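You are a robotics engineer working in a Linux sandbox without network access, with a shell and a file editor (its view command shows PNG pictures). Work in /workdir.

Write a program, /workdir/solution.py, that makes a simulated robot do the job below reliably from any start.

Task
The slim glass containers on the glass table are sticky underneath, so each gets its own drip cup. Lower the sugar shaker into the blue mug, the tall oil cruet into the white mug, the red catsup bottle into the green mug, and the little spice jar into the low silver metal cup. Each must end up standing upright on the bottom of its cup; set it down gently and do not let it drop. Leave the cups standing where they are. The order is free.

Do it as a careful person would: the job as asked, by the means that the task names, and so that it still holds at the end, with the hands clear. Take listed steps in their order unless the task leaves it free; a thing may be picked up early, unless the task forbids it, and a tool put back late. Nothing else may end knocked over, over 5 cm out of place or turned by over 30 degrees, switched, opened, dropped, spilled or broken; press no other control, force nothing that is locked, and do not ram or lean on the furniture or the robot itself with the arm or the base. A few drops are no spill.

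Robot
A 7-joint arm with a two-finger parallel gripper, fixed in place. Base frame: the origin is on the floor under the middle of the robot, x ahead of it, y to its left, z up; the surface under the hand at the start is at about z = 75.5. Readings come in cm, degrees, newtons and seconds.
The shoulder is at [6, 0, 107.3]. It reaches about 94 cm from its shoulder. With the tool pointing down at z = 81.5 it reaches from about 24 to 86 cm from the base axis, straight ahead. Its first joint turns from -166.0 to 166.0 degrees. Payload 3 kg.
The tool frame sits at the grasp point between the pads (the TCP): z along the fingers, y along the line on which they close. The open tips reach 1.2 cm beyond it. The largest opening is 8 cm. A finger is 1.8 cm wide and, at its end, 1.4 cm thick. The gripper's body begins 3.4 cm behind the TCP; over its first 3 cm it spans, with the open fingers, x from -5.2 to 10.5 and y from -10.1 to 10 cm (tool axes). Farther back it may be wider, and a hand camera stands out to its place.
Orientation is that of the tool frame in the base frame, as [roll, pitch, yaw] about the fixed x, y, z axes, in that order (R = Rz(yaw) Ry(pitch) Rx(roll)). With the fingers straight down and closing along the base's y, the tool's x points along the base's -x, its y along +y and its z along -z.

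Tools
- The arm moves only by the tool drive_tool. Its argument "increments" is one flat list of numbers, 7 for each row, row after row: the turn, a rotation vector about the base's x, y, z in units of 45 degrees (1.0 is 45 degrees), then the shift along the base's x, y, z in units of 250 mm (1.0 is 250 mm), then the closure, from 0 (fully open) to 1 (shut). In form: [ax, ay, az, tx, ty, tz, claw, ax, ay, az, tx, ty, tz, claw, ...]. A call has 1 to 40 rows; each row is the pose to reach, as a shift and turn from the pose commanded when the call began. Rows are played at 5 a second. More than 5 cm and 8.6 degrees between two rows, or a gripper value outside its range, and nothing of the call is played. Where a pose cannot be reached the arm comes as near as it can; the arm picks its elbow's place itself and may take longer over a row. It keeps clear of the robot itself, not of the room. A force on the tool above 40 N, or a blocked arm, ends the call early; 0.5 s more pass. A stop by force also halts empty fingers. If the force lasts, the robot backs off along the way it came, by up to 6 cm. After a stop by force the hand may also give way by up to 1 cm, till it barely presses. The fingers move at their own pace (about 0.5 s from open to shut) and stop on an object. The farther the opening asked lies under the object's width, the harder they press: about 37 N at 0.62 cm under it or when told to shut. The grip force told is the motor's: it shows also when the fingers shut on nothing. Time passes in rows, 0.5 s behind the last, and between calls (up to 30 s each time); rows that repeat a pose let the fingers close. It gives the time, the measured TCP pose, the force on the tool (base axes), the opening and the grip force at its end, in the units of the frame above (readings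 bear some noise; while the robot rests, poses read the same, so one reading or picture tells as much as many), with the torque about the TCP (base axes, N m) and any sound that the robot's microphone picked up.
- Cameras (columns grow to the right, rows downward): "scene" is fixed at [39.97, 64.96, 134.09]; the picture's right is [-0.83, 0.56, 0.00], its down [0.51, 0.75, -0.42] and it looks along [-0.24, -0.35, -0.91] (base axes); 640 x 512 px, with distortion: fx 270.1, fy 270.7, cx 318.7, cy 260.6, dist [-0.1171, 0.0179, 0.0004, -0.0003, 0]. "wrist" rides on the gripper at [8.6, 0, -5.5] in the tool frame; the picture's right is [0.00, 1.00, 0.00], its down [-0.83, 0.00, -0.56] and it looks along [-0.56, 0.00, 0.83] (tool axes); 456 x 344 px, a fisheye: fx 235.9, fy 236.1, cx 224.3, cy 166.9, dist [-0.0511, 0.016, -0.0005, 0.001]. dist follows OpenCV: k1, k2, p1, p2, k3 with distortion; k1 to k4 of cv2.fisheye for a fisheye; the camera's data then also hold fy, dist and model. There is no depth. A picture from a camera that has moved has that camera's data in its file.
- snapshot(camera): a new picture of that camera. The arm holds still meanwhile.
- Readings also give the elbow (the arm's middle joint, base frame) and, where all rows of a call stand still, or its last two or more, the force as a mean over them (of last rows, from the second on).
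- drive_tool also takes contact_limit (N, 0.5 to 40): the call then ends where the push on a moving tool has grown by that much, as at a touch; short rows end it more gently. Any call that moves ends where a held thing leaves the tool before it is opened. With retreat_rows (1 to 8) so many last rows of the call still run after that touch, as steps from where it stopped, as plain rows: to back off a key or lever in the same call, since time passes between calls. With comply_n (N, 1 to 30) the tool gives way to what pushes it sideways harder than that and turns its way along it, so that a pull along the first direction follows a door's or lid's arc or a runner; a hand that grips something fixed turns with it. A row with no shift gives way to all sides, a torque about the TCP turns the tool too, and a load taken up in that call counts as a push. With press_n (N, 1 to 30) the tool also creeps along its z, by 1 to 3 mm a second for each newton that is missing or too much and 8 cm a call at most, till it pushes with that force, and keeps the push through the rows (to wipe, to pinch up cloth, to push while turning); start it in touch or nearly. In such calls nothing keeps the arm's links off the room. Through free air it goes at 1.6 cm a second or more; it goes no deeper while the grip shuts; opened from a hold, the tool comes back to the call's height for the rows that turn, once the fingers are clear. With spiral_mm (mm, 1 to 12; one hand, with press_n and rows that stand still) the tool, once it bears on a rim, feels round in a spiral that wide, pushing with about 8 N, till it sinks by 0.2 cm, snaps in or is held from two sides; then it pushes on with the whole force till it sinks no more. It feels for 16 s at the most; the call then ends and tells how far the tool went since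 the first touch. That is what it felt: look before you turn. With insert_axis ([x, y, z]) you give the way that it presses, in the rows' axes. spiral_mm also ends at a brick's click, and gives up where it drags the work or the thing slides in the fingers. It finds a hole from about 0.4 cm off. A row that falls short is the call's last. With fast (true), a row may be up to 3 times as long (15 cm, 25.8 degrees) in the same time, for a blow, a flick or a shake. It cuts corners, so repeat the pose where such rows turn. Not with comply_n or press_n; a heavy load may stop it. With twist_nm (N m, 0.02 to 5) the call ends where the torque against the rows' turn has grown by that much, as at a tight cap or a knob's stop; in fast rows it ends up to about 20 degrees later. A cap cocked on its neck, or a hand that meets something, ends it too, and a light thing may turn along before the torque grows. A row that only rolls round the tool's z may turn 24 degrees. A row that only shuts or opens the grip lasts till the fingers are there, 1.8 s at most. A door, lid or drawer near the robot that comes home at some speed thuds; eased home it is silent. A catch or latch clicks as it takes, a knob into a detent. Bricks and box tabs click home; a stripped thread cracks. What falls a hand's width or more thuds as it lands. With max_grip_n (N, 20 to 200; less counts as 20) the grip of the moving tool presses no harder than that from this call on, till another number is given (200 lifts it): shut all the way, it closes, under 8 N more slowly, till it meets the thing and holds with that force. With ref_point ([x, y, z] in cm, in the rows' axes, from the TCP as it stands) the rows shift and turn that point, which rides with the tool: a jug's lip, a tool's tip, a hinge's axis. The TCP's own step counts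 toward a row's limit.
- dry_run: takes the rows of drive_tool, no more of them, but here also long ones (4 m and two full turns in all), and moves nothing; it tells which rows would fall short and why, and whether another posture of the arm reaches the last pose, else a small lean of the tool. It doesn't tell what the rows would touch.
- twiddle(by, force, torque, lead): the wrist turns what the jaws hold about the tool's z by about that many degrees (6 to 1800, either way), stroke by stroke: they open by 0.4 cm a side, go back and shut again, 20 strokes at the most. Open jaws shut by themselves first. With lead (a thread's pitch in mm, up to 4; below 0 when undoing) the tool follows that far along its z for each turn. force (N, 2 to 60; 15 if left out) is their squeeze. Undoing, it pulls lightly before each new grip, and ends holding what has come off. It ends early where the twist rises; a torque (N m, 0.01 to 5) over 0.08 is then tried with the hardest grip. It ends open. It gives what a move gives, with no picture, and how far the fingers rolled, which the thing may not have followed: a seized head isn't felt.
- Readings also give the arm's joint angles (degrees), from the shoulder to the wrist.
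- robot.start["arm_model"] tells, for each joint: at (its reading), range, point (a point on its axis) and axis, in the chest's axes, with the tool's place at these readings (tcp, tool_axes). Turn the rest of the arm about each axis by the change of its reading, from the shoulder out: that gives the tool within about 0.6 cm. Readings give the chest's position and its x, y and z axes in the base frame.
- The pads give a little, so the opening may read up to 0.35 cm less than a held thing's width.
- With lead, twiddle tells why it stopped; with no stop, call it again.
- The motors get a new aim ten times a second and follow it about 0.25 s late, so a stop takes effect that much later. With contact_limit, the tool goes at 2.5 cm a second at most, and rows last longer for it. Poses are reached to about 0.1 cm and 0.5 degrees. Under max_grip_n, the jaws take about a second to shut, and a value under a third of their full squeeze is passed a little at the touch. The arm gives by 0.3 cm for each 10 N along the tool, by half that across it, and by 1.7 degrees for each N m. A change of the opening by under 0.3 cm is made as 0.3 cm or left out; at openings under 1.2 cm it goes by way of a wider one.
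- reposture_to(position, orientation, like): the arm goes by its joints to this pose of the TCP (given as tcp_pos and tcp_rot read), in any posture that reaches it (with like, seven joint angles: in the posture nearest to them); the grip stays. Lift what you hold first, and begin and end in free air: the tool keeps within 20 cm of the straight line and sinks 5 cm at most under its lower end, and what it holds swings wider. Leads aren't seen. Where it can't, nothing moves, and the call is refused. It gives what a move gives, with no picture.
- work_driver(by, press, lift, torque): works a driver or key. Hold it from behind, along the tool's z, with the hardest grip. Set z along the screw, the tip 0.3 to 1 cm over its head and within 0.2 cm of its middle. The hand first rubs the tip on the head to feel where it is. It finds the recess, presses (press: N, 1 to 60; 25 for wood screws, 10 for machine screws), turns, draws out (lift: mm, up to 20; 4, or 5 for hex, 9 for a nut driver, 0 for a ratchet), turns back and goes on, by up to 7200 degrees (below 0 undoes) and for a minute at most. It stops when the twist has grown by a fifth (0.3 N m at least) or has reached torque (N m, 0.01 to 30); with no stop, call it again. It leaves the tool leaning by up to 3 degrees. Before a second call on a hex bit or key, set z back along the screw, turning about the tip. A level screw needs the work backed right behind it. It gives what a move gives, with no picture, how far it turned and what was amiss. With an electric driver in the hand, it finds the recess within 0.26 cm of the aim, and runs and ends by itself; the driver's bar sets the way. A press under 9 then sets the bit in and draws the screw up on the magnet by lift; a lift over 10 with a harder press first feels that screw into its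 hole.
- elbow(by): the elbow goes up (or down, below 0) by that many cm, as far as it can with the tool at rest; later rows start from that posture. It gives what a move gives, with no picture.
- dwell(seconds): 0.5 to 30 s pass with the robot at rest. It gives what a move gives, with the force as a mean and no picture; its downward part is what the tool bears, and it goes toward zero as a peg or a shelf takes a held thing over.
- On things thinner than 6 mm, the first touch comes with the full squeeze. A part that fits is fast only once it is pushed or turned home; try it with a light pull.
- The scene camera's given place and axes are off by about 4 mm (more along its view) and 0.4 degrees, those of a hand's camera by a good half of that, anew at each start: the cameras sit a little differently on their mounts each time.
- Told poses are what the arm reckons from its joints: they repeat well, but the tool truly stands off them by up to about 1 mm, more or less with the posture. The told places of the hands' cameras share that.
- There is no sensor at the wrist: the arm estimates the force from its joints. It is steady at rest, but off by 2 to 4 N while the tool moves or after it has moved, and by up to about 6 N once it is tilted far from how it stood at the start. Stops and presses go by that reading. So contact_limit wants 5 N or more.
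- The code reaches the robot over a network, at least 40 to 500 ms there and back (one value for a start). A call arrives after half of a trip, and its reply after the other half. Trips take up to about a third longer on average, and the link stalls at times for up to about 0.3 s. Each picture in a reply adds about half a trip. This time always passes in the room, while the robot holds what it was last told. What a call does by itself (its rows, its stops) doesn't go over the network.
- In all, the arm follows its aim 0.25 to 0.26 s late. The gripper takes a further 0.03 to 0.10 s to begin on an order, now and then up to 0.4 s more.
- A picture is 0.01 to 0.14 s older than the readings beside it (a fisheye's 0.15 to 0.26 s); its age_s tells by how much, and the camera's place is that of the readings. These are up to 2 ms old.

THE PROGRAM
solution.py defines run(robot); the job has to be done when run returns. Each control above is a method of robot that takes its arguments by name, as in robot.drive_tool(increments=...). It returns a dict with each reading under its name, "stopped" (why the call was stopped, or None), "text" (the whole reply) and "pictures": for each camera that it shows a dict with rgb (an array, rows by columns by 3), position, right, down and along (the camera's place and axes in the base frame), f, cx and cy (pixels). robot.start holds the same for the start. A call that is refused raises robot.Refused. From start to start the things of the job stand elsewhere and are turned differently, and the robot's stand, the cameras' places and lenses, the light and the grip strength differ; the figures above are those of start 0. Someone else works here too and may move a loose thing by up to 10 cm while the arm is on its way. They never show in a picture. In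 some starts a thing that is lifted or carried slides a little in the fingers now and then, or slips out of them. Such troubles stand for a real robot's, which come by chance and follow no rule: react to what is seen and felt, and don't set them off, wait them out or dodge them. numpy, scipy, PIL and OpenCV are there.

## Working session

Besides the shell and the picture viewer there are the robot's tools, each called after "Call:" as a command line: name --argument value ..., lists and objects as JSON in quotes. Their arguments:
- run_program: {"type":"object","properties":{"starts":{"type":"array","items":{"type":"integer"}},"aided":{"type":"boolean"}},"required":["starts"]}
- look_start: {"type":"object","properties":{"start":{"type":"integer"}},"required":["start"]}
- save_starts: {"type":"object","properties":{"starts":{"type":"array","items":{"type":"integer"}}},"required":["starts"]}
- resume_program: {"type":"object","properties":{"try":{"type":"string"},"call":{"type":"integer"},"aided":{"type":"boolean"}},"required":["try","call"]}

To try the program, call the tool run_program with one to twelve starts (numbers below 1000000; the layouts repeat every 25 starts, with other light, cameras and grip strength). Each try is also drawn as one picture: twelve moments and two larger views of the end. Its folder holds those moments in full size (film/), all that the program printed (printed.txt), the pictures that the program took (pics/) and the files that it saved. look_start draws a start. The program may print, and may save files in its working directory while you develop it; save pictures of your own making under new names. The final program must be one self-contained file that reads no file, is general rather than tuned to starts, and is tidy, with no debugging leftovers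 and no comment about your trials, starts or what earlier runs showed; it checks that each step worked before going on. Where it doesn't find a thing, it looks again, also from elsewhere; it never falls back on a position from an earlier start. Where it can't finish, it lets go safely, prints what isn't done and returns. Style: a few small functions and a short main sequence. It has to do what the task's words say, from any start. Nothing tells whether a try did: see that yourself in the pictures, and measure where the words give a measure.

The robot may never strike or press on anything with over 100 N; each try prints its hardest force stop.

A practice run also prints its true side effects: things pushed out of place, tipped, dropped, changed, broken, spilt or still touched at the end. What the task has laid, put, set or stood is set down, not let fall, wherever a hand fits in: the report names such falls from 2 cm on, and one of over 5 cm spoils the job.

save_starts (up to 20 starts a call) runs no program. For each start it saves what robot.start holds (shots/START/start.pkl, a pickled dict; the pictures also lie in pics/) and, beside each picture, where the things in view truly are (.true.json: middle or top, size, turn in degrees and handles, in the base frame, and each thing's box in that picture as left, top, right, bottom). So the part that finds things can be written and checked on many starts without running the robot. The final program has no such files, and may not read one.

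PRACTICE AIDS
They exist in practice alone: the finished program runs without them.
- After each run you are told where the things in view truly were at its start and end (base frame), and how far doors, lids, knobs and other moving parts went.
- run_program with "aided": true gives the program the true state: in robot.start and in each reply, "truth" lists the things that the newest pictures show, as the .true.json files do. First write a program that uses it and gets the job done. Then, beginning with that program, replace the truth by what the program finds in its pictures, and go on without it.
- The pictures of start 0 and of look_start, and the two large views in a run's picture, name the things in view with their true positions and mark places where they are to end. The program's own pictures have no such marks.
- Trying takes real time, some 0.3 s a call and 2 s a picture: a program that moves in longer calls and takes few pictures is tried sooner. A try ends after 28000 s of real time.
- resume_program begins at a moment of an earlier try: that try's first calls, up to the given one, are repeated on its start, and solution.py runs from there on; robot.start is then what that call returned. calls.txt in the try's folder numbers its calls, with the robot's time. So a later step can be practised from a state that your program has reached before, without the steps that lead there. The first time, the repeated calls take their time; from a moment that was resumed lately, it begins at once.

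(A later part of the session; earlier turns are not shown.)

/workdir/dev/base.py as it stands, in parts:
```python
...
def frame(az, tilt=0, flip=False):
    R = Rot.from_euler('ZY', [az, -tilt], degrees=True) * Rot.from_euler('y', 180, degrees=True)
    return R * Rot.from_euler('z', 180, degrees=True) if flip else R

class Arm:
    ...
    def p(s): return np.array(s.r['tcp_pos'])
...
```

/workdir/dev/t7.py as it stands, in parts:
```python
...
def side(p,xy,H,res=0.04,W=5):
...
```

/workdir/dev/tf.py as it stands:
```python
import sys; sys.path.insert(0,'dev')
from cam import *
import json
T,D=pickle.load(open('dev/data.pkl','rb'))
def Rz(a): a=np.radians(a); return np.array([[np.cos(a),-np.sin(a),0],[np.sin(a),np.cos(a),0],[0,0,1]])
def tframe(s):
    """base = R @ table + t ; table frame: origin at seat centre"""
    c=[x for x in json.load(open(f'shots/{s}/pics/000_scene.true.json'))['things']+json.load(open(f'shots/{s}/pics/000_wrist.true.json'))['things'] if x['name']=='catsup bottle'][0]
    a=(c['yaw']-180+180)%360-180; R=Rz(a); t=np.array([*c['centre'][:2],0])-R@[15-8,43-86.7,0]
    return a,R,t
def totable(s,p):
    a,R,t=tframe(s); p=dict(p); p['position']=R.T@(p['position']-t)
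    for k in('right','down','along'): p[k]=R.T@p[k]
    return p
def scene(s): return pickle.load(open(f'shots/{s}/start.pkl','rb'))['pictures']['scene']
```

View /workdir/runs/011_start16/film.png

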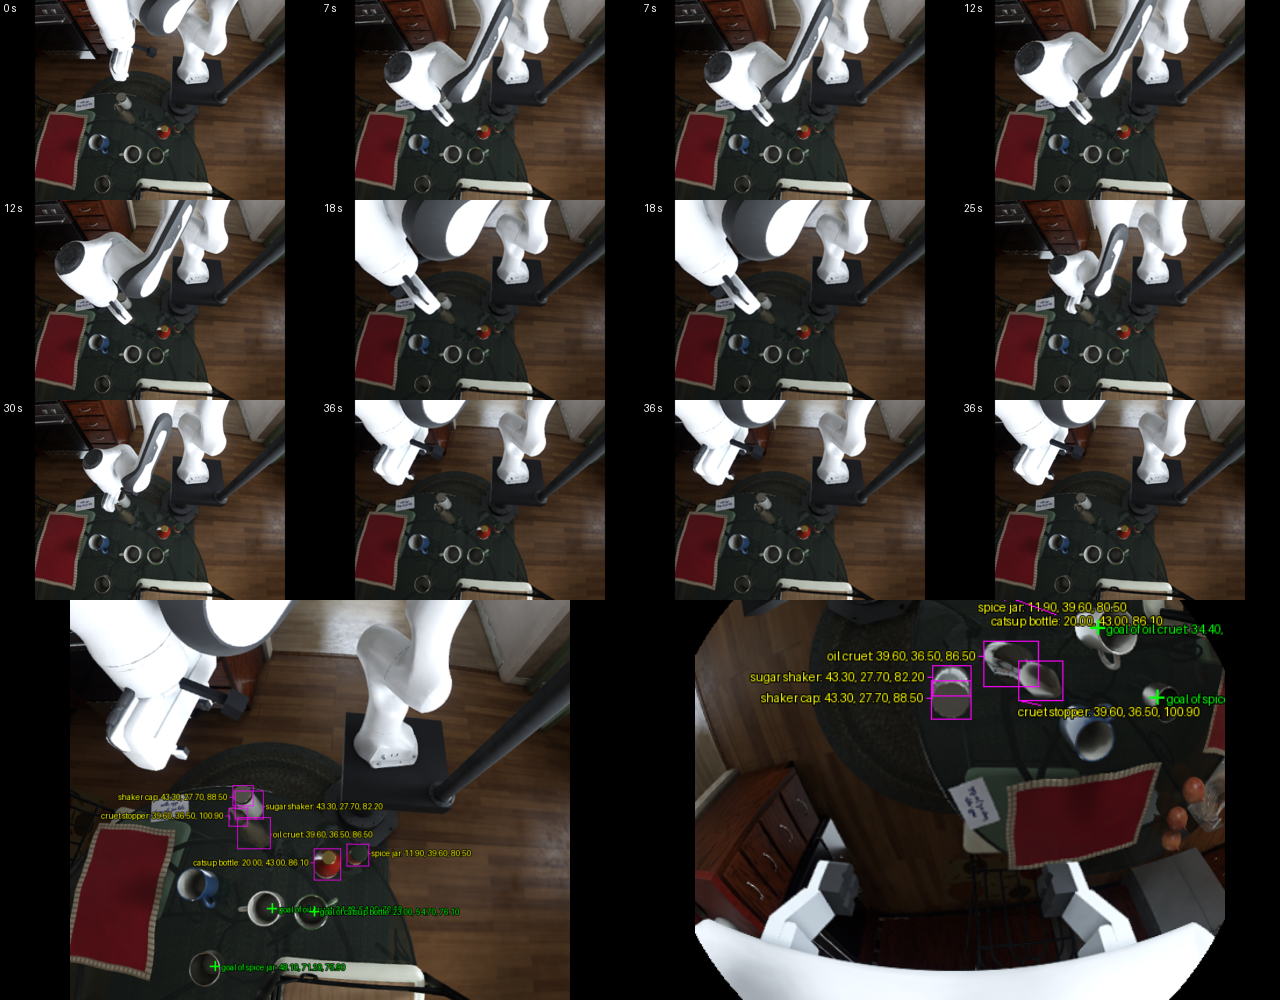

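```bash
mkdir -p /workdir/src; cd /workdir; cat > src/a_head.py <<'E'
"""Stand four glass containers in their drip cups. Units: cm, degrees, newtons."""
import itertools

import cv2
import numpy as np
from scipy import ndimage, optimize
from scipy.spatial.transform import Rotation

TABLE = 75.5
UP = np.array([0.0, 0.0, 1.0])
CUP_OF = {"spice jar": "metal cup", "sugar shaker": "blue mug",
          "catsup bottle": "green mug", "oil cruet": "white mug"}
# Every thing is round: its profile is a list of (height, radius).
MUG = [(0, 3.7), (1, 3.85), (9.5, 3.9)]
PROFILE = {
    "blue mug": MUG, "green mug": MUG, "white mug": MUG,
    "metal cup": [(0, 3.4), (6, 3.9)],
    "spice jar": [(0, 2.2), (7.5, 2.2), (8.4, 2.1), (10, 2.1)],
    "sugar shaker": [(0, 2.9), (2, 2.9), (12.2, 2.5), (13.8, 2.5)],
    "catsup bottle": [(0, 3.25), (11.5, 3.25), (17.5, 1.3), (19.4, 1.25), (19.5, 1.5), (21.2, 1.5)],
    "oil cruet": [(0, 2.7), (13, 2.7), (18.5, 1.4), (21.9, 1.3), (22, 1.5), (25, 1.45), (28.5, 0.4)],
}
FLOOR = 0.5
# Grasps as (lean of the fingers from straight down, height on the container), best first.
# The cruet's stopper is loose, so the cruet is taken from the side, by its neck.
GRASPS = {
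    "spice jar": [(15, 8.2), (30, 8.2), (45, 8.3), (60, 8.4)],
    "sugar shaker": [(0, 11.8), (15, 11.9), (30, 12.1), (45, 12.4)],
    "catsup bottle": [(0, 20.0), (15, 20.0), (30, 20.0), (45, 20.0)],
    "oil cruet": [(80, 19.8), (90, 19.8), (72, 20.0)],
}
PAD = 0.3          # the pads' middle lies this far beyond the TCP
STAND_OFF = 12.0   # length of the straight ways to and from a grasp
rng = np.random.default_rng(0)
E
cat > src/b_plan.py <<'E'


# ---------------------------------------------------------------- the arm and the room

LINKS = np.array([[6, 0, 107.3], [0, 0, 0], [0, 0, 0], [8.25, 0, 31.6], [-8.25, 0, 38.4],
                  [0, 0, 0], [-8.8, 0, 0], [0, 0, 20.72]])
LOW = np.array([-160, -95, -160, 30, -160, -24, -206])
HIGH = np.array([160, 95, 160, 168, 160, 118, 116])
# Balls that cover the robot: (link, x, y, z, radius); link 7 is the tool.
BALLS = np.array(
    [(2, 0, 0, 20, 8), (2, 4, 0, 28, 8), (3, 0, 3, 0, 8.5), (3, 0, -3, 0, 8.5), (3, -8, 0, 8, 7.5),
     (4, 0, 0, -23, 7), (4, 0, 4, -16, 6), (4, 0, 7, -9, 5), (4, 0, 6, 0, 6), (4, 0, 0, 0, 6),
     (6, 0, 0, -1, 5.5), (6, 0, 0, 6, 4.8), (7, 0, 5.5, -13, 3.5), (7, 0, -5.5, -13, 3.5),
     (7, 9.3, 0, -6.4, 2.5), (7, 6, 0, -8.7, 2), (7, -3.2, 0, -8, 2.8)]
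    + [(7, 0, y, z, r) for y in (-8.2, -4.2, 0, 4.2, 8.2) for z, r in ((-5.3, 2.5), (-8.3, 3.2))]
    + [(7, 0, s * y, z, r) for s in (-1, 1) for y, z, r in ((4.7, 0.3, 1.2), (5.2, -2, 1.6))])
# Obstacles are upright cylinders: (x, y, radius, top). These are the table, the arm's foot, its post.
FIXED = np.array([(0, 0, 300, TABLE), (6, 0, 9, 112), (-16.4, 17, 7, 200)])
# The upturned chair about the middle of its seat, x toward its front: each leg's two ends.
LEGS = np.array([[(x0, s * 18.2, 88), (x1, s * y1, 123)]
                 for x0, x1, y1 in ((16.8, 18.3, 19.1), (-20.4, -25.2, 18.4)) for s in (-1, 1)])


def turned(yaw, lean=0.0):
    """Rotation matrices: a lean about y, then a yaw about z."""
    angles = np.stack(np.broadcast_arrays(yaw, lean), -1)
    return Rotation.from_euler("ZY", angles, degrees=True).as_matrix()


def tool_axes(heading, lean):
    """Fingers leaning toward the heading, closing level, with the camera on the far or upper side."""
    return turned(heading, -np.asarray(lean)) * [1, -1, -1]


def link_frames(q):
    """Origins (..., 8, 3) and axes (..., 8, 3, 3) of the seven links and the tool."""
    cos, sin = np.cos(np.radians(q))[..., None], np.sin(np.radians(q))[..., None]
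    x, y, z = (np.broadcast_to(axis, q.shape[:-1] + (3,)) for axis in np.eye(3))
    origin, origins, axes = 0, [], []
    for i, link in enumerate(LINKS):
        origin = origin + link[0] * x + link[2] * z
        if i < 7:
            c, s = cos[..., i, :], sin[..., i, :]
            x, y, z = (c * x - s * z, y, c * z + s * x) if i % 2 else (c * x + s * y, c * y - s * x, z)
        origins.append(origin)
        axes.append(np.stack([x, y, z], -1))
    return np.stack(origins, -2), np.stack(axes, -3)


def tool_pose(q):
    origins, axes = link_frames(q)
    return origins[..., 7, :], axes[..., 7, :, :]


def solve(q, point=None, axes=None, upright=None, rounds=4):
    """Joint angles near q that give a tool pose, or that keep a tool direction upright; and the miss."""
    for _ in range(rounds):
        origins, frames = link_frames(q)
        hinges = np.stack([frames[..., i, :, 2 - i % 2] for i in range(7)], -2)
        tip, tool = origins[..., 7, :], frames[..., 7, :, :]
        if upright is None:
            jacobian = np.concatenate([np.cross(hinges, tip[..., None, :] - origins[..., :7, :]), 30 * hinges], -1)
            error = np.concatenate([point - tip, 15 * np.cross(tool, axes, axis=-2).sum(-1)], -1)
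        else:
            jacobian, error = 30 * hinges[..., :2], 30 * np.cross(tool @ upright, UP)[..., :2]
        normal = jacobian.swapaxes(-1, -2) @ jacobian + np.eye(error.shape[-1])
        step = np.degrees(jacobian @ np.linalg.solve(normal, error[..., None]))[..., 0]
        q = np.clip(q + step * 25 / np.maximum(abs(step).max(-1, keepdims=True), 25), LOW, HIGH)
    return q, np.linalg.norm(error, axis=-1)


def gaps(q, obstacles, balls=BALLS):
    """The robot's distance from each obstacle, for each posture."""
    origins, axes = link_frames(q)
    link = balls[:, 0].astype(int)
    centres = origins[..., link, :] + (axes[..., link, :, :] * balls[:, None, 1:4]).sum(-1)
    x, y, z = np.moveaxis(centres.astype(np.float32), -1, 0)
    result = []
    for ox, oy, radius, top in obstacles.astype(np.float32):
        out, over = np.sqrt((x - ox) ** 2 + (y - oy) ** 2) - radius, z - top
        outside = np.sqrt(np.maximum(out, 0) ** 2 + np.maximum(over, 0) ** 2)
        result.append((outside + np.minimum(np.maximum(out, over), 0) - balls[:, 4]).min(-1))
    return np.stack(result, -1)


def cylinders(name, place):
    """A thing as obstacles. A mug's is wide enough for its handle."""
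    heights, radii = np.array(PROFILE[name]).T
    if name not in CUP_OF:
        return np.array([(*place, 4, TABLE + heights[-1]), (*place, 7.4 if "mug" in name else 4, TABLE + heights[-1] - 1)])
    cuts = heights[-1] * np.array([0, 0.65, 0.82, 1])
    return np.array([(*place, np.interp(low, heights, radii) + 0.2, TABLE + FLOOR + high)
                     for low, high in zip(cuts, cuts[1:])])


def chair_cylinders(x, y, yaw):
    """The chair as obstacles: its seat with the rails above it, and its legs."""
    seat = [(u, v, 6, 90.5) for u in (-15, -5.5, 4, 13) for v in (-14.5, -5, 5, 14.5)]
    legs = [(*(low + t * (high - low))[:2], 2.2, low[2] + (t + 1 / 6) * (high[2] - low[2]) + 0.5)
            for low, high in LEGS for t in (1 / 6, 1 / 2, 5 / 6)]
    parts = np.array(seat + legs)
    parts[:, :2] = parts[:, :2] @ turned(yaw)[:2, :2].T + (x, y)
    return parts[np.hypot(parts[:, 0] - 6, parts[:, 1]) < 105]


# ---------------------------------------------------------------- planning

def postures(point, axes):
    """Random postures for tool poses, and which of them reach their pose."""
    azimuth = np.degrees(np.arctan2(point[:, 1], point[:, 0] - 6))
    seeds = rng.normal([0, 20, 0, 95, 0, 35, -90], [20, 20, 35, 20, 55, 25, 90], (len(point), 7))
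    seeds[:, 0] += azimuth
    q, miss = solve(np.clip(seeds, LOW, HIGH), point, axes, rounds=24)
    return q, (miss < 0.05) & ((tool_pose(q)[1] * axes).sum((1, 2)) > 2.9)


def grasp_point(place, height, axes):
    return np.stack(np.broadcast_arrays(*place, TABLE + height), -1) - PAD * axes[..., 2]


def stations(name, place, grasps, tries=240):
    """Ways to hold a container at a place: the grasp, and the postures along the two straight ways
    from there, from far back along the fingers to high above it."""
    grasp = np.repeat(grasps, tries)
    lean, height = np.array(GRASPS[name])[grasp].T
    heading = np.degrees(np.arctan2(place[1], place[0] - 6)) + rng.uniform(-130, 130, len(grasp))
    axes = tool_axes(heading, lean)
    point = grasp_point(place, height, axes)
    q, good = postures(point, axes)
    grasp, axes, point, ways = grasp[good], axes[good], point[good], [q[good]]
    good = good[good]
    for direction in (UP, -axes[..., 2]):
        for distance in np.linspace(0, STAND_OFF, 5)[1:]:
            q, miss = solve(ways[-1], point + distance * direction, axes)
            good &= (miss < 0.1) & (abs(q - ways[-1]).max(-1) < 12)
            ways.append(q)
        ways.reverse()
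    return grasp[good], np.stack(ways[::-1], 1)[good]


def ease(ways):
    """How far postures keep from the joints' limits, on the scale of a gap."""
    return np.minimum(ways - LOW, HIGH - ways).min((-1, -2)) / 4 + 1.5


def plan_job(places, room, todo):
    """The next container, its grasp, and its stations at the table and at its cup: the first step
    of the order that leaves the most room, and no needless turning, over all steps."""
    def blocks(name):
        return [cylinders(name, places[name]), cylinders(name, places[CUP_OF[name]])]

    standing = np.vstack([room] + [cylinders(n, places[n]) for n in places if n not in todo])
    options = {}
    for name in todo:
        for end in (name, CUP_OF[name]):
            grasp, ways = stations(name, places[end], range(len(GRASPS[name])))
            still = np.minimum(gaps(ways, standing).min((1, 2), initial=4), ease(ways))
            keep = still > 0
            others = {other: [gaps(ways[keep], block).min((1, 2)) for block in blocks(other)]
                      for other in todo if other != name}
            options[end] = grasp[keep], ways[keep], still[keep], others

    def best_step(name, done):
        (grasp, picks, _, _), (grasp2, puts, _, _) = ends = options[name], options[CUP_OF[name]]
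        pick_gap, put_gap = (np.min([still] + [others[n][n in done] for n in others], 0) for _, _, still, others in ends)
        cost = (np.exp(2 - pick_gap)[:, None] + np.exp(2 - put_gap) + 0.15 * grasp2 + 1e6 * (grasp[:, None] != grasp2)
                + np.linalg.norm(picks[:, None, -1] - puts[:, -1], axis=-1) / 250)
        if not cost.size:
            return 1e6, None
        i, j = np.unravel_index(cost.argmin(), cost.shape)
        return cost[i, j], (name, grasp[i], picks[i], puts[j], min(pick_gap[i], put_gap[j]))

    orders = [[best_step(name, order[:k]) for k, name in enumerate(order)] for order in itertools.permutations(todo)]
    return min(orders, key=lambda steps: sum(cost for cost, _ in steps))


def plan_route(start, goal, obstacles, balls=BALLS, upright=None):
    """A short way through joint space that keeps clear, found by bending the straight one at random.
    Returns its postures and its smallest gap."""
    along = np.linspace(0, 1, 33)
    bumps = np.stack([np.interp(along, [0, 0.25, 0.5, 0.75, 1], row) for row in np.eye(5)[1:4]], 1)
    straight = start + along[:, None] * (goal - start)
    ends = np.minimum(gaps(np.stack([start, goal]), obstacles, balls).min(1), 5)
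    wanted = np.minimum(np.minimum(ends[0] + 40 * along, ends[1] + 40 * (1 - along)), 5)
    elite = np.zeros((1, 3, 7))
    for spread in (0, 25, 25, 18, 12, 8, 5, 25, 18, 12, 8, 5):
        bends = np.vstack([elite, elite[rng.integers(len(elite), size=120 if spread else 0)]])
        noise = rng.normal(0, spread * 0.7, bends.shape) + rng.normal(0, spread * 0.7, (len(bends), 1, 7))
        bends[len(elite):] += (noise * rng.uniform(0.2, 1, (len(bends), 1, 1)))[len(elite):]
        paths, tilt = np.clip(straight + bumps @ bends, LOW, HIGH), 0
        if upright is not None:
            paths, tilt = solve(paths, upright=upright)
        gap = gaps(paths, obstacles, balls).min(-1)
        strides = np.diff(paths, axis=1) * [1.5, 1.5, 1, 1, 0.6, 0.6, 0.4]
        shortfall = np.maximum(wanted - gap, 0) + tilt
        cost = (shortfall ** 2).sum(1) + np.sqrt(32 * (strides ** 2).sum((1, 2))) / 40
        ranks = cost.argsort()[:8]
        elite, best = bends[ranks], ranks[0]
        if shortfall[best].max() < 1.5 and spread in (0, 5):
            break
    return paths[best], (gap - tilt)[best].min()


def held_balls(name, grasp):
    """The robot's balls with those of a held container, and the container's axis in the tool frame."""
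    lean, height = GRASPS[name][grasp]
    upright = tool_axes(0, lean)[2]
    heights, radii = np.array(PROFILE[name]).T
    load = [(7, *(PAD * UP + (h - height) * upright), np.interp(h, heights, radii) + 0.3)
            for h in np.arange(2, heights[-1], 3.5)]
    return np.vstack([BALLS, load]), upright
E
cat > dev/p1.py <<'E'
import sys,time; sys.path.insert(0,'dev')
from tf import T,D,tframe
exec(open('src/a_head.py').read()+open('src/b_plan.py').read())
np.set_printoptions(precision=0,suppress=True,linewidth=200)
NM=dict(shaker='sugar shaker',jar='spice jar',cruet='oil cruet',catsup='catsup bottle',tin='metal cup',blue='blue mug',white='white mug',green='green mug')
def world(s):
    a,R,t=tframe(s); t=t+R@[0,.8,0]
    return {NM[k]:np.array(v) for k,v in T[s].items() if k in NM}, np.vstack([FIXED,chair_cylinders(t[0],t[1],a)])
if __name__=='__main__':
  for s in map(int,sys.argv[1:]):
    places,room=world(s); t0=time.time()
    steps=plan_job(places,room,list(CUP_OF)); print(s,'%.1fs'%(time.time()-t0))
    q=np.array([50,-30,0,120,0,80,-100.])
    for c,st in steps:
        if st is None: print('   NONE'); continue
        name,g,pick,put,gap=st; t0=time.time()
        obs=lambda skip=None:np.vstack([room]+[cylinders(n,p) for n,p in places.items() if n!=skip])
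        p1,g1=plan_route(q,pick[0],obs()); p2,g2=plan_route(pick[-1],put[-1],obs(name),*held_balls(name,g))
        L=lambda p:abs(np.diff(p,axis=0)).max(1).sum()
        print(f'   {name:14s} c{c:5.1f} lean{GRASPS[name][g][0]:3d} gap{gap:4.1f} | route {g1:4.1f} L{L(p1):4.0f} carry {g2:4.1f} L{L(p2):4.0f} {time.time()-t0:.1f}s',pick[4],put[4],flush=True)
        places[name]=places[CUP_OF[name]]; q=put[0]
E
export OMP_NUM_THREADS=1; (timeout 560 python dev/p1.py $(seq 0 12) > /tmp/a.txt 2>&1 &  timeout 560 python dev/p1.py $(seq 13 24) > /tmp/b.txt 2>&1; wait); cat /tmp/a.txt /tmp/b.txt
```

```text
0 3.3s
   spice jar      c  4.4 lean 30 gap 0.9 | route  3.6 L  70 carry  1.4 L 160 0.7s [ 75.  26.  12. 119. -29.  62. -24.] [ 73.  71. -32.  50.  66.  57.  99.]
   sugar shaker   c  1.9 lean 45 gap 1.8 | route  1.8 L 195 carry -0.9 L  41 1.1s [ 32.  33. -14. 104.  50.  75.  38.] [37. 41. -8. 91. 56. 68. 53.]
   oil cruet      c  1.4 lean 80 gap 2.1 | route  2.9 L  87 carry  1.1 L 202 1.2s [ 10.  29.  25. 117.  66.  81.  38.] [22. 82. 58. 46. 32. 44. 77.]
   catsup bottle  c  0.7 lean 15 gap 4.0 | route  1.9 L 373 carry  0.5 L  59 1.5s [  54.   -1.   15.  143.    1.   22. -182.] [  42.   33.   18.   95.  -11.   39. -182.]
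1 2.3s
   NONE
   oil cruet      c  0.6 lean 80 gap 3.7 | route  2.9 L 186 carry  1.1 L 138 1.4s [-14.  11.  40. 145.  62.  85.  27.] [  5.  33.  17. 109.  98.  59.  38.]
   sugar shaker   c  2.0 lean 45 gap 1.8 | route  2.9 L 130 carry -0.9 L  38 1.3s [ 21.   1.  10. 152. -44.  62. -26.] [ 22.  17.   8. 131. -63.  55. -41.]
   catsup bottle  c  0.4 lean  0 gap 4.0 | route  5.8 L 114 carry  0.9 L  45 0.8s [ 36.  -6.  27. 143.   4.  42.  62.] [ 39.  12.  12. 121.  -3.  47.  57.]
2 3.7s
   oil cruet      c  0.7 lean 80 gap 3.3 | route  2.9 L 144 carry -5.4 L  90 1.5s [  1.  15. -14. 136. 103.  75.  30.] [ 18.  40.  -6.  93. 129.  47.  38.]
   sugar shaker   c  1.9 lean 45 gap 1.8 | route  2.9 L  87 carry -0.9 L  32 1.3s [-15.  37.  15. 103.  80.  15.  71.] [-11.  36.  22. 106.  74.  16.  70.]
   catsup bottle  c  0.5 lean  0 gap 4.0 | route  5.5 L 230 carry  0.9 L  54 0.9s [  15.  -13.    3.  152.    1.   41. -140.] [  17.   15.    4.  117.   -1.   49. -138.]
   spice jar      c  3.1 lean 15 gap 1.1 | route  6.0 L  91 carry  2.2 L 154 1.4s [ 34.   7.   3. 151. -34.  28. -54.] [  40.   67.    9.   50.  -23.   54. -125.]
3 3.5s
   catsup bottle  c  0.9 lean 45 gap 3.9 | route  4.7 L  51 carry -2.3 L 112 0.8s [ 87.   3.  -2. 137. -60.  55. -52.] [ 80.  24.  -1. 109. -66.  41. -71.]
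   oil cruet      c  0.4 lean 80 gap 3.8 | route  2.9 L 171 carry  1.1 L 102 1.3s [ 65.  11. -22. 142. 124.  66.  25.] [ 79.  21. -24. 128. 138.  59.  28.]
   spice jar      c  3.4 lean 30 gap 1.1 | route  2.9 L 192 carry  2.7 L 122 1.2s [ 86.  29.  -4. 118. -61.  23. -76.] [  48.   51.    2.   85.  -34.   18. -132.]
   sugar shaker   c  1.9 lean 45 gap 1.8 | route  2.7 L  81 carry -0.9 L  55 1.1s [  29.   17.   18.  131. -109.   28.  -48.] [  25.   31.   16.  112. -101.   26.  -63.]
4 2.5s
   catsup bottle  c  0.9 lean  0 gap 2.7 | route  4.7 L  38 carry  0.9 L  74 0.5s [  69.   15.    0.  117.   -0.   49. -138.] [  69.   35.   -8.   85.    5.   60. -169.]
   spice jar      c  6.5 lean 30 gap 0.3 | route  4.0 L  87 carry  1.4 L 115 0.5s [ 76.  40.   5.  98. -50.  42. -73.] [  16.   64.   39.   78.  -44.   24. -180.]
   oil cruet      c  0.5 lean 80 gap 4.0 | route  0.4 L 251 carry -2.7 L  92 0.9s [ 43.  15.   4. 136.  82.  82.  30.] [ 40.  30.  -0. 112. 115.  59.  35.]
   sugar shaker   c  2.0 lean 45 gap 1.8 | route  2.9 L  88 carry -0.9 L  51 1.0s [ 33.   3.   8. 150.  52.  58.  31.] [ 24.  24.   3. 120.  67.  47.  51.]
5 3.1s
   spice jar      c  4.0 lean 45 gap 1.0 | route  4.6 L  65 carry  2.0 L 201 0.7s [ 78.  38.  23. 107. -74.  62. -45.] [ 81.  67. -32.  64.  91.  44.  88.]
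   sugar shaker   c  1.9 lean 45 gap 1.8 | route  2.0 L 161 carry -0.9 L  33 0.9s [ 46.  22.  -1. 124. 100.  26.  52.] [ 49.  35.   1. 104.  88.  21.  68.]
   oil cruet      c  0.4 lean 80 gap 3.8 | route  2.9 L  85 carry -0.4 L  72 0.9s [ 26.  14.  13. 138.  82.  79.  30.] [ 33.  31.  14. 111.  93.  66.  39.]
   catsup bottle  c  0.4 lean  0 gap 4.0 | route  2.9 L 174 carry  0.9 L  49 0.9s [  78.    8.   -2.  126.    0.   46. -123.] [  77.   24.   -1.  102.    0.   54. -125.]
6 2.2s
   sugar shaker   c  2.0 lean 45 gap 1.8 | route  4.7 L 152 carry -0.9 L  48 0.5s [ 18.  13.  28. 138.  55.  50.  42.] [ 16.  32.  24. 112.  54.  39.  61.]
   oil cruet      c  0.3 lean 80 gap 4.0 | route  2.9 L  73 carry -1.6 L 124 0.8s [ 43.  21.  16. 128.  70.  84.  33.] [ 37.  27.  15. 118.  76.  79.  37.]
   spice jar      c  4.2 lean 30 gap 1.1 | route  2.0 L 189 carry  2.1 L 195 0.8s [ 73.  66.  27.  56. -61.  65. -80.] [  33.   72.   37.   59.  -51.   31. -163.]
   catsup bottle  c  0.4 lean  0 gap 4.0 | route  1.6 L 158 carry  0.9 L 165 0.9s [ 64.  22.  21. 108. -10.  52. -92.] [ 56.  34.   4.  87.  -2.  59. -81.]
7 2.0s
   catsup bottle  c  1.1 lean 45 gap 3.0 | route  4.7 L  55 carry -1.3 L  35 0.4s [ 53.  31.   2.  99. -64.  43. -75.] [ 44.  43.  -5.  82. -55.  36. -92.]
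   spice jar      c  3.5 lean 60 gap 1.3 | route  3.2 L 184 carry  3.3 L 164 0.7s [ 47.  54.   8.  79. 108.  22.  49.] [ 14.  64.  -0.  62. 103.  20.  65.]
   oil cruet      c  0.3 lean 80 gap 4.0 | route  2.3 L 157 carry -4.1 L 148 0.8s [ 19.  30.   0. 111. 113.  60.  36.] [ 20.  26.   5. 118. 103.  65.  35.]
   sugar shaker   c  2.0 lean 45 gap 1.8 | route  2.9 L  66 carry -0.9 L  35 0.8s [ 17.   3.  -4. 149.  53.  58.  31.] [  9.  26.  -2. 116.  66.  50.  52.]
8 2.3s
   sugar shaker   c  1.9 lean 45 gap 1.8 | route  4.7 L 156 carry -0.9 L  33 0.7s [  3.   6.   5. 146.  70.  48.  38.] [ 10.  20.  15. 127.  72.  38.  51.]
   catsup bottle  c  0.8 lean 45 gap 4.0 | route  5.3 L 143 carry -1.3 L  66 1.1s [ 55.   6.  23. 132. -46.  71. -40.] [ 49.  22.  16. 112. -59.  65. -55.]
   oil cruet      c  0.4 lean 80 gap 4.0 | route  2.9 L 183 carry -0.8 L  80 1.1s [ 17.   9. -12. 144.  60.  95.  23.] [ 24.  17.  -1. 132.  76.  87.  31.]
   spice jar      c  3.0 lean 15 gap 1.1 | route  2.9 L 238 carry  1.9 L 167 1.0s [  52.   25.   18.  129.  -32.   13. -151.] [  28.   74.   21.   39.  -20.   54. -185.]
9 2.0s
   NONE
   sugar shaker   c  2.1 lean 45 gap 1.8 | route  4.7 L  52 carry -1.2 L 100 0.5s [ 61.  23.  -0. 120. -47.  65. -39.] [ 51.  50.   4.  79. -66.  42. -79.]
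   catsup bottle  c  0.9 lean 45 gap 3.8 | route  3.4 L  82 carry -1.3 L  72 1.0s [ 80.   0.   3. 142. -70.  45. -55.] [ 82.  23.  -6. 111. -68.  35. -73.]
   oil cruet      c  0.3 lean 80 gap 4.0 | route  2.9 L 199 carry  1.1 L  61 1.0s [ 29.  12.   5. 137. 149.  53.  14.] [ 38.  13.  13. 137. 145.  52.  15.]
10 2.6s
   sugar shaker   c  2.0 lean 45 gap 1.8 | route  4.7 L 145 carry -0.9 L  42 0.8s [ 49.   6.  -7. 145.  51.  60.  31.] [ 51.  30. -12. 111.  72.  51.  54.]
   oil cruet      c  0.7 lean 80 gap 3.0 | route  2.9 L 101 carry  1.1 L  67 1.1s [ 54.   2. -14. 154.  70.  88.  23.] [ 68.  16. -26. 136. 107.  77.  31.]
   catsup bottle  c  0.4 lean  0 gap 4.0 | route  2.9 L 187 carry  0.9 L  48 1.2s [  85.   -9.   -7.  147.   -2.   42. -117.] [  82.   11.   -6.  123.    1.   47. -115.]
   spice jar      c  3.0 lean 15 gap 1.1 | route  4.6 L 158 carry  2.0 L 143 1.3s [ 76.  15.  14. 137.  14.  38.  41.] [62. 64. -2. 53. 19. 64. 85.]
11 2.7s
   sugar shaker   c  2.0 lean 45 gap 1.8 | route  4.7 L  61 carry -0.9 L  61 0.5s [ 50.  21.  22. 124. -46.  74. -28.] [ 23.  36.   8.  99. -57.  65. -51.]
   catsup bottle  c  0.8 lean 30 gap 3.2 | route  4.3 L  85 carry -0.0 L  46 0.6s [  54.   29.    1.  104.  -29.   20. -137.] [  44.   40.   -1.   86.  -20.   27. -145.]
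   oil cruet      c  0.4 lean 80 gap 4.0 | route  2.9 L 116 carry  1.1 L  71 1.1s [ 82.  15. -21. 136. -57.  91. -28.] [ 77.  31. -20. 113. -77.  75. -40.]
   spice jar      c  3.3 lean 15 gap 1.1 | route  1.9 L 227 carry  1.8 L 261 2.0s [  19.   85.   75.   68.  -76.   63. -191.] [  -9.   81.   58.   45.  -60.   60. -182.]
12 2.4s
   NONE
   oil cruet      c  0.4 lean 80 gap 4.0 | route  2.9 L 145 carry  1.1 L  94 1.2s [ 33.  18. -13. 131.  89.  84.  32.] [ 30.  30. -18. 113. 101.  80.  39.]
   sugar shaker   c  2.0 lean 45 gap 1.8 | route  2.9 L  69 carry -0.9 L  85 1.2s [ 28.  -2. -20. 155.  38.  63.  24.] [ 18.  13. -19. 137.  60.  60.  35.]
   catsup bottle  c  0.6 lean  0 gap 3.1 | route  6.3 L 105 carry  0.9 L  95 1.2s [ 32.  25.  13. 102.  -7.  54. -50.] [ 15.  42.   4.  74.  -3.  65. -55.]
13 3.8s
   sugar shaker   c  2.0 lean 45 gap 1.8 | route  4.7 L 145 carry -0.9 L  56 1.5s [ 31.   9.  -5. 141.  50.  62.  32.] [39. 38. -0. 97. 62. 51. 61.]
   catsup bottle  c  0.4 lean  0 gap 4.0 | route  5.1 L  85 carry  0.9 L  53 1.4s [ 76.  -6.  -4. 145.  -1.  42.  58.] [ 76.  14.  -1. 117.   0.  48.  55.]
   spice jar      c  2.9 lean 15 gap 1.1 | route  5.4 L  36 carry  2.8 L  71 0.9s [ 81.   9.  -3. 146.  26.  33.  43.] [ 80.  46. -28.  93.  47.  43. 100.]
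   oil cruet      c  0.4 lean 80 gap 3.9 | route  2.9 L 115 carry  1.1 L  54 1.5s [  8.  18.  21. 133.  67.  85.  31.] [ 18.  29.  19. 116.  80.  74.  38.]
14 2.7s
   spice jar      c  4.6 lean 30 gap 1.1 | route  3.5 L  55 carry  1.5 L 159 0.7s [104.  34. -26. 118. -39.  12. -97.] [  74.   75.  -34.   51.   47.   34. -197.]
   sugar shaker   c  2.1 lean 45 gap 1.8 | route  1.4 L 291 carry -0.9 L  49 1.0s [ 46.  12.  -8. 138.  56.  59.  35.] [37. 47.  2. 84. 62. 41. 75.]
   catsup bottle  c  0.9 lean 45 gap 3.8 | route  3.8 L 169 carry -1.3 L  49 0.9s [ 89.   1. -14. 141. -76.  38. -58.] [ 84.  26. -12. 109. -64.  32. -76.]
   oil cruet      c  0.4 lean 80 gap 4.0 | route  2.9 L 158 carry  1.1 L  78 1.0s [ 24.  21.  14. 127.  87.  74.  33.] [ 39.  31.   5. 109. 100.  66.  39.]
15 2.5s
   catsup bottle  c  0.4 lean  0 gap 4.0 | route  4.7 L  74 carry  0.9 L  38 0.7s [  51.   -5.   12.  143.    2.   42. -173.] [  50.   11.    9.  123.   -2.   47. -173.]
   spice jar      c  3.1 lean 45 gap 1.2 | route  5.2 L 117 carry  1.3 L 175 1.2s [ 62.  20.  21. 135. -90.  46. -38.] [  22.   68.   17.   60.  -71.   18. -115.]
   oil cruet      c  0.5 lean 80 gap 3.8 | route  2.0 L 268 carry -7.3 L 100 1.7s [ 17.  10.   9. 142.  54.  95.  24.] [ 13.  31.   3. 110.  68.  93.  38.]
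   sugar shaker   c  1.9 lean 45 gap 1.8 | route  2.9 L  83 carry -0.9 L  46 1.6s [  2.  13.   8. 137.  64.  49.  42.] [ 10.   6.  13. 147.  59.  53.  36.]
16 4.2s
   sugar shaker   c  2.0 lean 45 gap 1.8 | route  4.7 L 140 carry -0.9 L  41 1.6s [ 26.  18.  -3. 127.  41.  69.  31.] [34. 39.  5. 95. 55. 54. 61.]
   catsup bottle  c  0.4 lean  0 gap 4.0 | route  4.9 L 176 carry  0.9 L  47 1.4s [  77.   -6.   -5.  145.   -1.   42. -107.] [  78.   12.   -5.  121.    1.   47. -109.]
   spice jar      c  3.1 lean 15 gap 1.1 | route  4.5 L  41 carry  2.4 L 154 0.8s [ 67.   5.  15. 154. -40.  26. -57.] [  44.   66.   27.   58.  -34.   48. -159.]
   oil cruet      c  0.4 lean 80 gap 4.0 | route  1.4 L 234 carry  1.1 L  92 1.3s [ 33.  17.  -9. 132.  79.  88.  30.] [ 39.  28.   6. 115.  86.  77.  38.]
17 2.6s
   spice jar      c  3.8 lean 60 gap 1.2 | route  3.9 L  97 carry  1.8 L 219 1.3s [  71.   40.   31.  112. -107.   64.  -42.] [41. 81. 39. 44. 28. 49. 82.]
   sugar shaker   c  2.0 lean 45 gap 1.8 | route  1.9 L 194 carry -0.9 L  50 1.1s [ 28.  33.   1. 105.  61.  51.  57.] [45. 60.  1. 62. 55. 43. 89.]
   oil cruet      c  0.4 lean 80 gap 4.0 | route  2.4 L 186 carry  1.1 L  52 1.0s [ 62.  19. -20. 131.  94.  83.  32.] [ 55.  29. -10. 113. 103.  73.  39.]
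   catsup bottle  c  0.4 lean  0 gap 4.0 | route  2.9 L 174 carry  0.9 L  80 0.9s [  77.    8.   -2.  126.    0.   46. -120.] [  77.   26.   -2.  100.    1.   54. -119.]
18 2.3s
   catsup bottle  c  0.9 lean 45 gap 3.7 | route  4.7 L  44 carry -1.3 L  68 0.5s [ 67.  18.   6. 115. -47.  72. -47.] [ 61.  34.  -0.  92. -54.  60. -67.]
   spice jar      c  3.2 lean 30 gap 1.1 | route  3.6 L  90 carry  2.3 L 123 0.5s [  66.   43.    1.  102.  -15.    5. -164.] [  37.   69.   -3.   53.   -6.   29. -164.]
   oil cruet      c  0.4 lean 80 gap 4.0 | route  1.9 L 216 carry -3.6 L 113 1.0s [  9.  18.  15. 131.  68.  86.  31.] [ 12.  28.  15. 117.  83.  74.  38.]
   sugar shaker   c  1.9 lean 45 gap 1.8 | route  2.9 L  55 carry -0.9 L  50 0.8s [ 16.   5.  -9. 147.  66.  52.  36.] [ 23.  19.  -7. 127.  71.  49.  46.]
19 2.5s
   catsup bottle  c  0.4 lean  0 gap 4.0 | route  4.7 L  91 carry  0.9 L  82 0.7s [  72.    5.   -6.  131.    1.   45. -192.] [  69.   17.  -10.  113.    4.   50. -182.]
   spice jar      c  3.0 lean 45 gap 1.2 | route  4.9 L 103 carry  1.7 L 149 0.7s [ 68.  41.   9.  99. -89.  33. -63.] [ 33.  61.   4.  67. -68.  29. -92.]
   sugar shaker   c  2.0 lean 45 gap 1.8 | route  2.4 L 173 carry -2.2 L  51 0.9s [ 12.   8. -13. 142.  44.  66.  27.] [ 34.  31.   1. 108.  58.  55.  53.]
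   oil cruet      c  0.4 lean 80 gap 4.0 | route  2.9 L  63 carry  1.1 L  66 1.0s [ 55.  17. -25. 134.  75.  95.  27.] [ 46.  33. -32. 114. 101.  90.  39.]
20 2.3s
   spice jar      c  7.5 lean 45 gap 0.2 | route  4.7 L  80 carry  0.0 L 200 1.1s [ 76.  36.  29. 110. -65.  72. -35.] [63. 75. -8. 42. 60. 46. 96.]
   sugar shaker   c  2.2 lean 45 gap 1.8 | route  1.9 L 208 carry -0.9 L  92 1.1s [ 35.  23.  -2. 120.  46.  67.  37.] [ 52.  71.  -1.  44.  50.  43. 102.]
   oil cruet      c  0.4 lean 80 gap 4.0 | route  1.9 L 181 carry  1.1 L  57 1.0s [ 54.  15.  -6. 136.  72.  90.  28.] [ 42.  33. -11. 107.  95.  80.  41.]
   catsup bottle  c  0.5 lean  0 gap 3.8 | route  2.9 L 245 carry  0.9 L  62 0.9s [  70.    7.   10.  128.   -2.   45. -191.] [  62.   36.    2.   83.   -1.   61. -193.]
21 3.3s
   sugar shaker   c  2.0 lean 45 gap 1.8 | route  4.7 L 149 carry -0.9 L  46 0.6s [ 16.  12.  -2. 137.  55.  58.  36.] [ 18.  33.  -6. 106.  68.  51.  57.]
   oil cruet      c  0.4 lean 80 gap 4.0 | route  2.9 L  74 carry -5.0 L  93 1.0s [ 62.  26. -23. 120. 131.  61.  34.] [ 50.   9. -24. 145. 124.  66.  24.]
   catsup bottle  c  0.5 lean 15 gap 4.0 | route  2.9 L 223 carry  0.5 L  78 1.0s [  61.   32.   -7.   95.    7.   38. -187.] [  47.   33.  -18.   95.   13.   39. -183.]
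   spice jar      c  3.5 lean 15 gap 1.1 | route  1.9 L 345 carry  1.9 L 291 1.7s [ 85.  82. -68.  55.  85.  74. 103.] [ 45.  81. -68.  58.  84.  71. 109.]
22 2.5s
   sugar shaker   c  2.0 lean 45 gap 1.8 | route  4.7 L  54 carry -1.1 L  76 0.5s [ 48.  13.   2. 136. -64.  52. -40.] [ 51.  37.   4. 100. -73.  40. -66.]
   catsup bottle  c  0.9 lean 45 gap 3.9 | route  5.0 L  35 carry -1.3 L  70 0.6s [ 71.   3.  15. 137. -61.  55. -52.] [ 69.  24.  11. 110. -72.  43. -70.]
   spice jar      c  3.3 lean 45 gap 1.2 | route  3.9 L  25 carry  2.0 L 208 1.3s [ 60.  33.  33. 120. -90.  55. -45.] [  23.   84.   61.   68.  -57.   22. -201.]
   oil cruet      c  0.3 lean 80 gap 4.0 | route  1.6 L 294 carry  1.1 L  80 1.7s [ 41.  17. -10. 131. 141.  55.  22.] [ 47.  13.   2. 138. 134.  58.  21.]
23 2.9s
   sugar shaker   c  2.0 lean 45 gap 1.8 | route  4.7 L 132 carry -0.9 L  48 0.7s [ 12.  12.  21. 137.  30.  68.  27.] [17. 38. 15. 99. 47. 54. 60.]
   oil cruet      c  0.4 lean 80 gap 4.0 | route  2.9 L  75 carry  1.1 L  71 1.2s [ 51.  10. -12. 143.  73.  90.  26.] [ 58.  23. -21. 124.  86.  90.  33.]
   spice jar      c  3.9 lean 15 gap 1.1 | route  2.9 L 176 carry  1.8 L 212 1.2s [ 99.  49. -24.  83.   6.  58. -65.] [  37.   72.   25.   46.  -20.   53. -201.]
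   catsup bottle  c  0.6 lean  0 gap 3.3 | route  1.3 L 209 carry  0.9 L  99 1.2s [  59.   12.   18.  121.   -5.   47. -110.] [  47.   40.    2.   77.   -1.   63. -117.]
24 2.3s
   spice jar      c  3.9 lean 45 gap 1.2 | route  2.1 L 129 carry  1.6 L 209 1.1s [ 88.  67.   5.  57. -63.  35. -94.] [  48.   64.    4.   64.  -64.   19. -105.]
   catsup bottle  c  0.4 lean  0 gap 4.0 | route  2.2 L 135 carry  0.9 L  74 1.0s [  44.   27.   44.  108.  -23.   54. -166.] [  32.   31.   31.   97.  -18.   57. -169.]
   oil cruet      c  0.4 lean 80 gap 4.0 | route  2.9 L 218 carry -3.2 L  84 1.1s [ 35.  20.  19. 130.  77.  79.  33.] [ 24.  29.   5. 114.  91.  73.  38.]
   sugar shaker   c  1.9 lean 45 gap 1.8 | route  2.9 L  94 carry -0.9 L  59 1.1s [ 35.   5.  26. 147.  38.  63.  27.] [ 28.  15.  13. 133.  44.  61.  36.]
```

```bash
cd /workdir; python - <<'E'
import re
s=open('src/b_plan.py').read()
s=s.replace("""    for direction in (UP, -axes[..., 2]):
        for distance in np.linspace(0, STAND_OFF, 5)[1:]:
            q, miss = solve(ways[-1], point + distance * direction, axes)
            good &= (miss < 0.1) & (abs(q - ways[-1]).max(-1) < 12)
""","""    for shift in (lift_of(name) * UP, -STAND_OFF * axes[..., 2]):
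        for part in (0.25, 0.5, 0.75, 1):
            q, miss = solve(ways[-1], point + part * shift, axes)
            good &= (miss < 0.1) & (abs(q - ways[-1]).max(-1) < 18)
            ways.append(q) 
""".replace("ways.append(q) \n","")).replace("""def stations(""",'''def lift_of(name):
    """The height of a container's foot from which it is lowered into its cup."""
    return PROFILE[CUP_OF[name]][-1][0] + 2.5


def stations(''')
s=s.replace("""            
            ways.append(q)""","""            ways.append(q)""").replace("                        ways.append(q)","            ways.append(q)")
s=s.replace("""    standing = np.vstack([room] + [cylinders(n, places[n]) for n in places if n not in todo])
    options = {}
    for name in todo:
        for end in (name, CUP_OF[name]):
""","""    options = {}
    for name in todo:
        for end in (name, CUP_OF[name]):
            standing = np.vstack([room] + [cylinders(n, places[n]) for n in places if n not in [*todo, end]])
""")
s=s.replace("rounds=24","rounds=30").replace("+ np.eye(error.shape[-1])","+ 0.5 * np.eye(error.shape[-1])")
open('src/b_plan.py','w').write(s)
E
sed -i 's/^STAND_OFF = 12.0/STAND_OFF = 10.0/' src/a_head.py; sed -n '/^def stations/,/^def ease/p' src/b_plan.py
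cat > dev/p2.py <<'E'
import sys; sys.path.insert(0,'dev')
from p1 import *
np.set_printoptions(precision=1)
places,room=world(15); name='oil cruet'
steps=plan_job(places,room,list(CUP_OF))
for c,st in steps:
    n,g,pick,put,gap=st
    obs=lambda skip=None:np.vstack([room]+[cylinders(n,p) for n,p in places.items() if n!=skip])
    if n==name:
        b,u=held_balls(n,g); p,gg=plan_route(pick[-1],put[-1],obs(n),b,u); print(gg, gaps(p,obs(n),b).min(-1), solve(p,upright=u,rounds=1)[1]); print(tool_pose(p)[0][::4],p[::4]); print(places)
    places[n]=places[CUP_OF[n]]
E
python dev/p2.py
```

```text
def stations(name, place, grasps, tries=240):
    """Ways to hold a container at a place: the grasp, and the postures along the two straight ways
    from there, from far back along the fingers to high above it."""
    grasp = np.repeat(grasps, tries)
    lean, height = np.array(GRASPS[name])[grasp].T
    heading = np.degrees(np.arctan2(place[1], place[0] - 6)) + rng.uniform(-130, 130, len(grasp))
    axes = tool_axes(heading, lean)
    point = grasp_point(place, height, axes)
    q, good = postures(point, axes)
    grasp, axes, point, ways = grasp[good], axes[good], point[good], [q[good]]
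    good = good[good]
    for shift in (lift_of(name) * UP, -STAND_OFF * axes[..., 2]):
        for part in (0.25, 0.5, 0.75, 1):
            q, miss = solve(ways[-1], point + part * shift, axes)
            good &= (miss < 0.1) & (abs(q - ways[-1]).max(-1) < 18)
            ways.append(q)
        ways.reverse()
    return grasp[good], np.stack(ways[::-1], 1)[good]


def ease(ways):
-4.291602134704591 [-4.3 -2.8  1.5  2.1  2.6  3.2  3.7  4.3  4.8  5.1  5.4  5.7  6.   6.3  6.3  6.1  5.9  5.8  5.8  5.9  5.9  5.9  5.9  5.8  5.7  5.7  5.6  5.5  5.4  5.1  2.2  0.8 -0.6] [0. 0. 0. 0. 0. 0. 0. 0. 0. 0. 0. 0. 0. 0. 0. 0. 0. 0. 0. 0. 0. 0. 0. 0. 0. 0. 0. 0. 0. 0. 0. 0. 0.]
[[ 33.7  23.   97.1]
 [ 42.7  -1.5  98.9]
 [ 32.4 -26.8 101.2]
 [ 48.8 -22.  102.3]
 [ 64.  -11.4 103.7]
 [ 60.5 -12.5 110.6]
 [ 59.5 -11.3 112.8]
 [ 59.8   5.2 108.5]
 [ 56.7  24.9  97.1]] [[  4.4   9.1   6.4 140.   52.4  98.3  25.1]
 [-19.6   7.6 -11.5 138.6  54.  101.7  26.3]
 [-43.6   6.1 -30.7 137.5  55.7 104.5  28.4]
 [-32.4  13.9 -20.  125.4  68.  101.1  36.2]
 [-21.2  21.8 -11.1 111.8  78.3  93.6  45.1]
 [-24.8  21.2 -10.9 102.1  67.2 110.5  49.2]
 [-28.4  22.8  -5.4  96.2  62.1 117.1  50.2]
 [-17.9  25.3   3.2  98.3  57.3 113.5  46.5]
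 [ -7.4  33.1  15.4 104.9  58.8  94.   41.4]]
{'sugar shaker': array([51.7, 18.3]), 'blue mug': array([39.2, 25.3]), 'spice jar': array([77.8, 49.1]), 'metal cup': array([77.8, 49.1]), 'oil cruet': array([26.2, 29.8]), 'white mug': array([51.5, 33.6]), 'catsup bottle': array([26.9, 41. ]), 'green mug': array([35.4, 48.1])}
```

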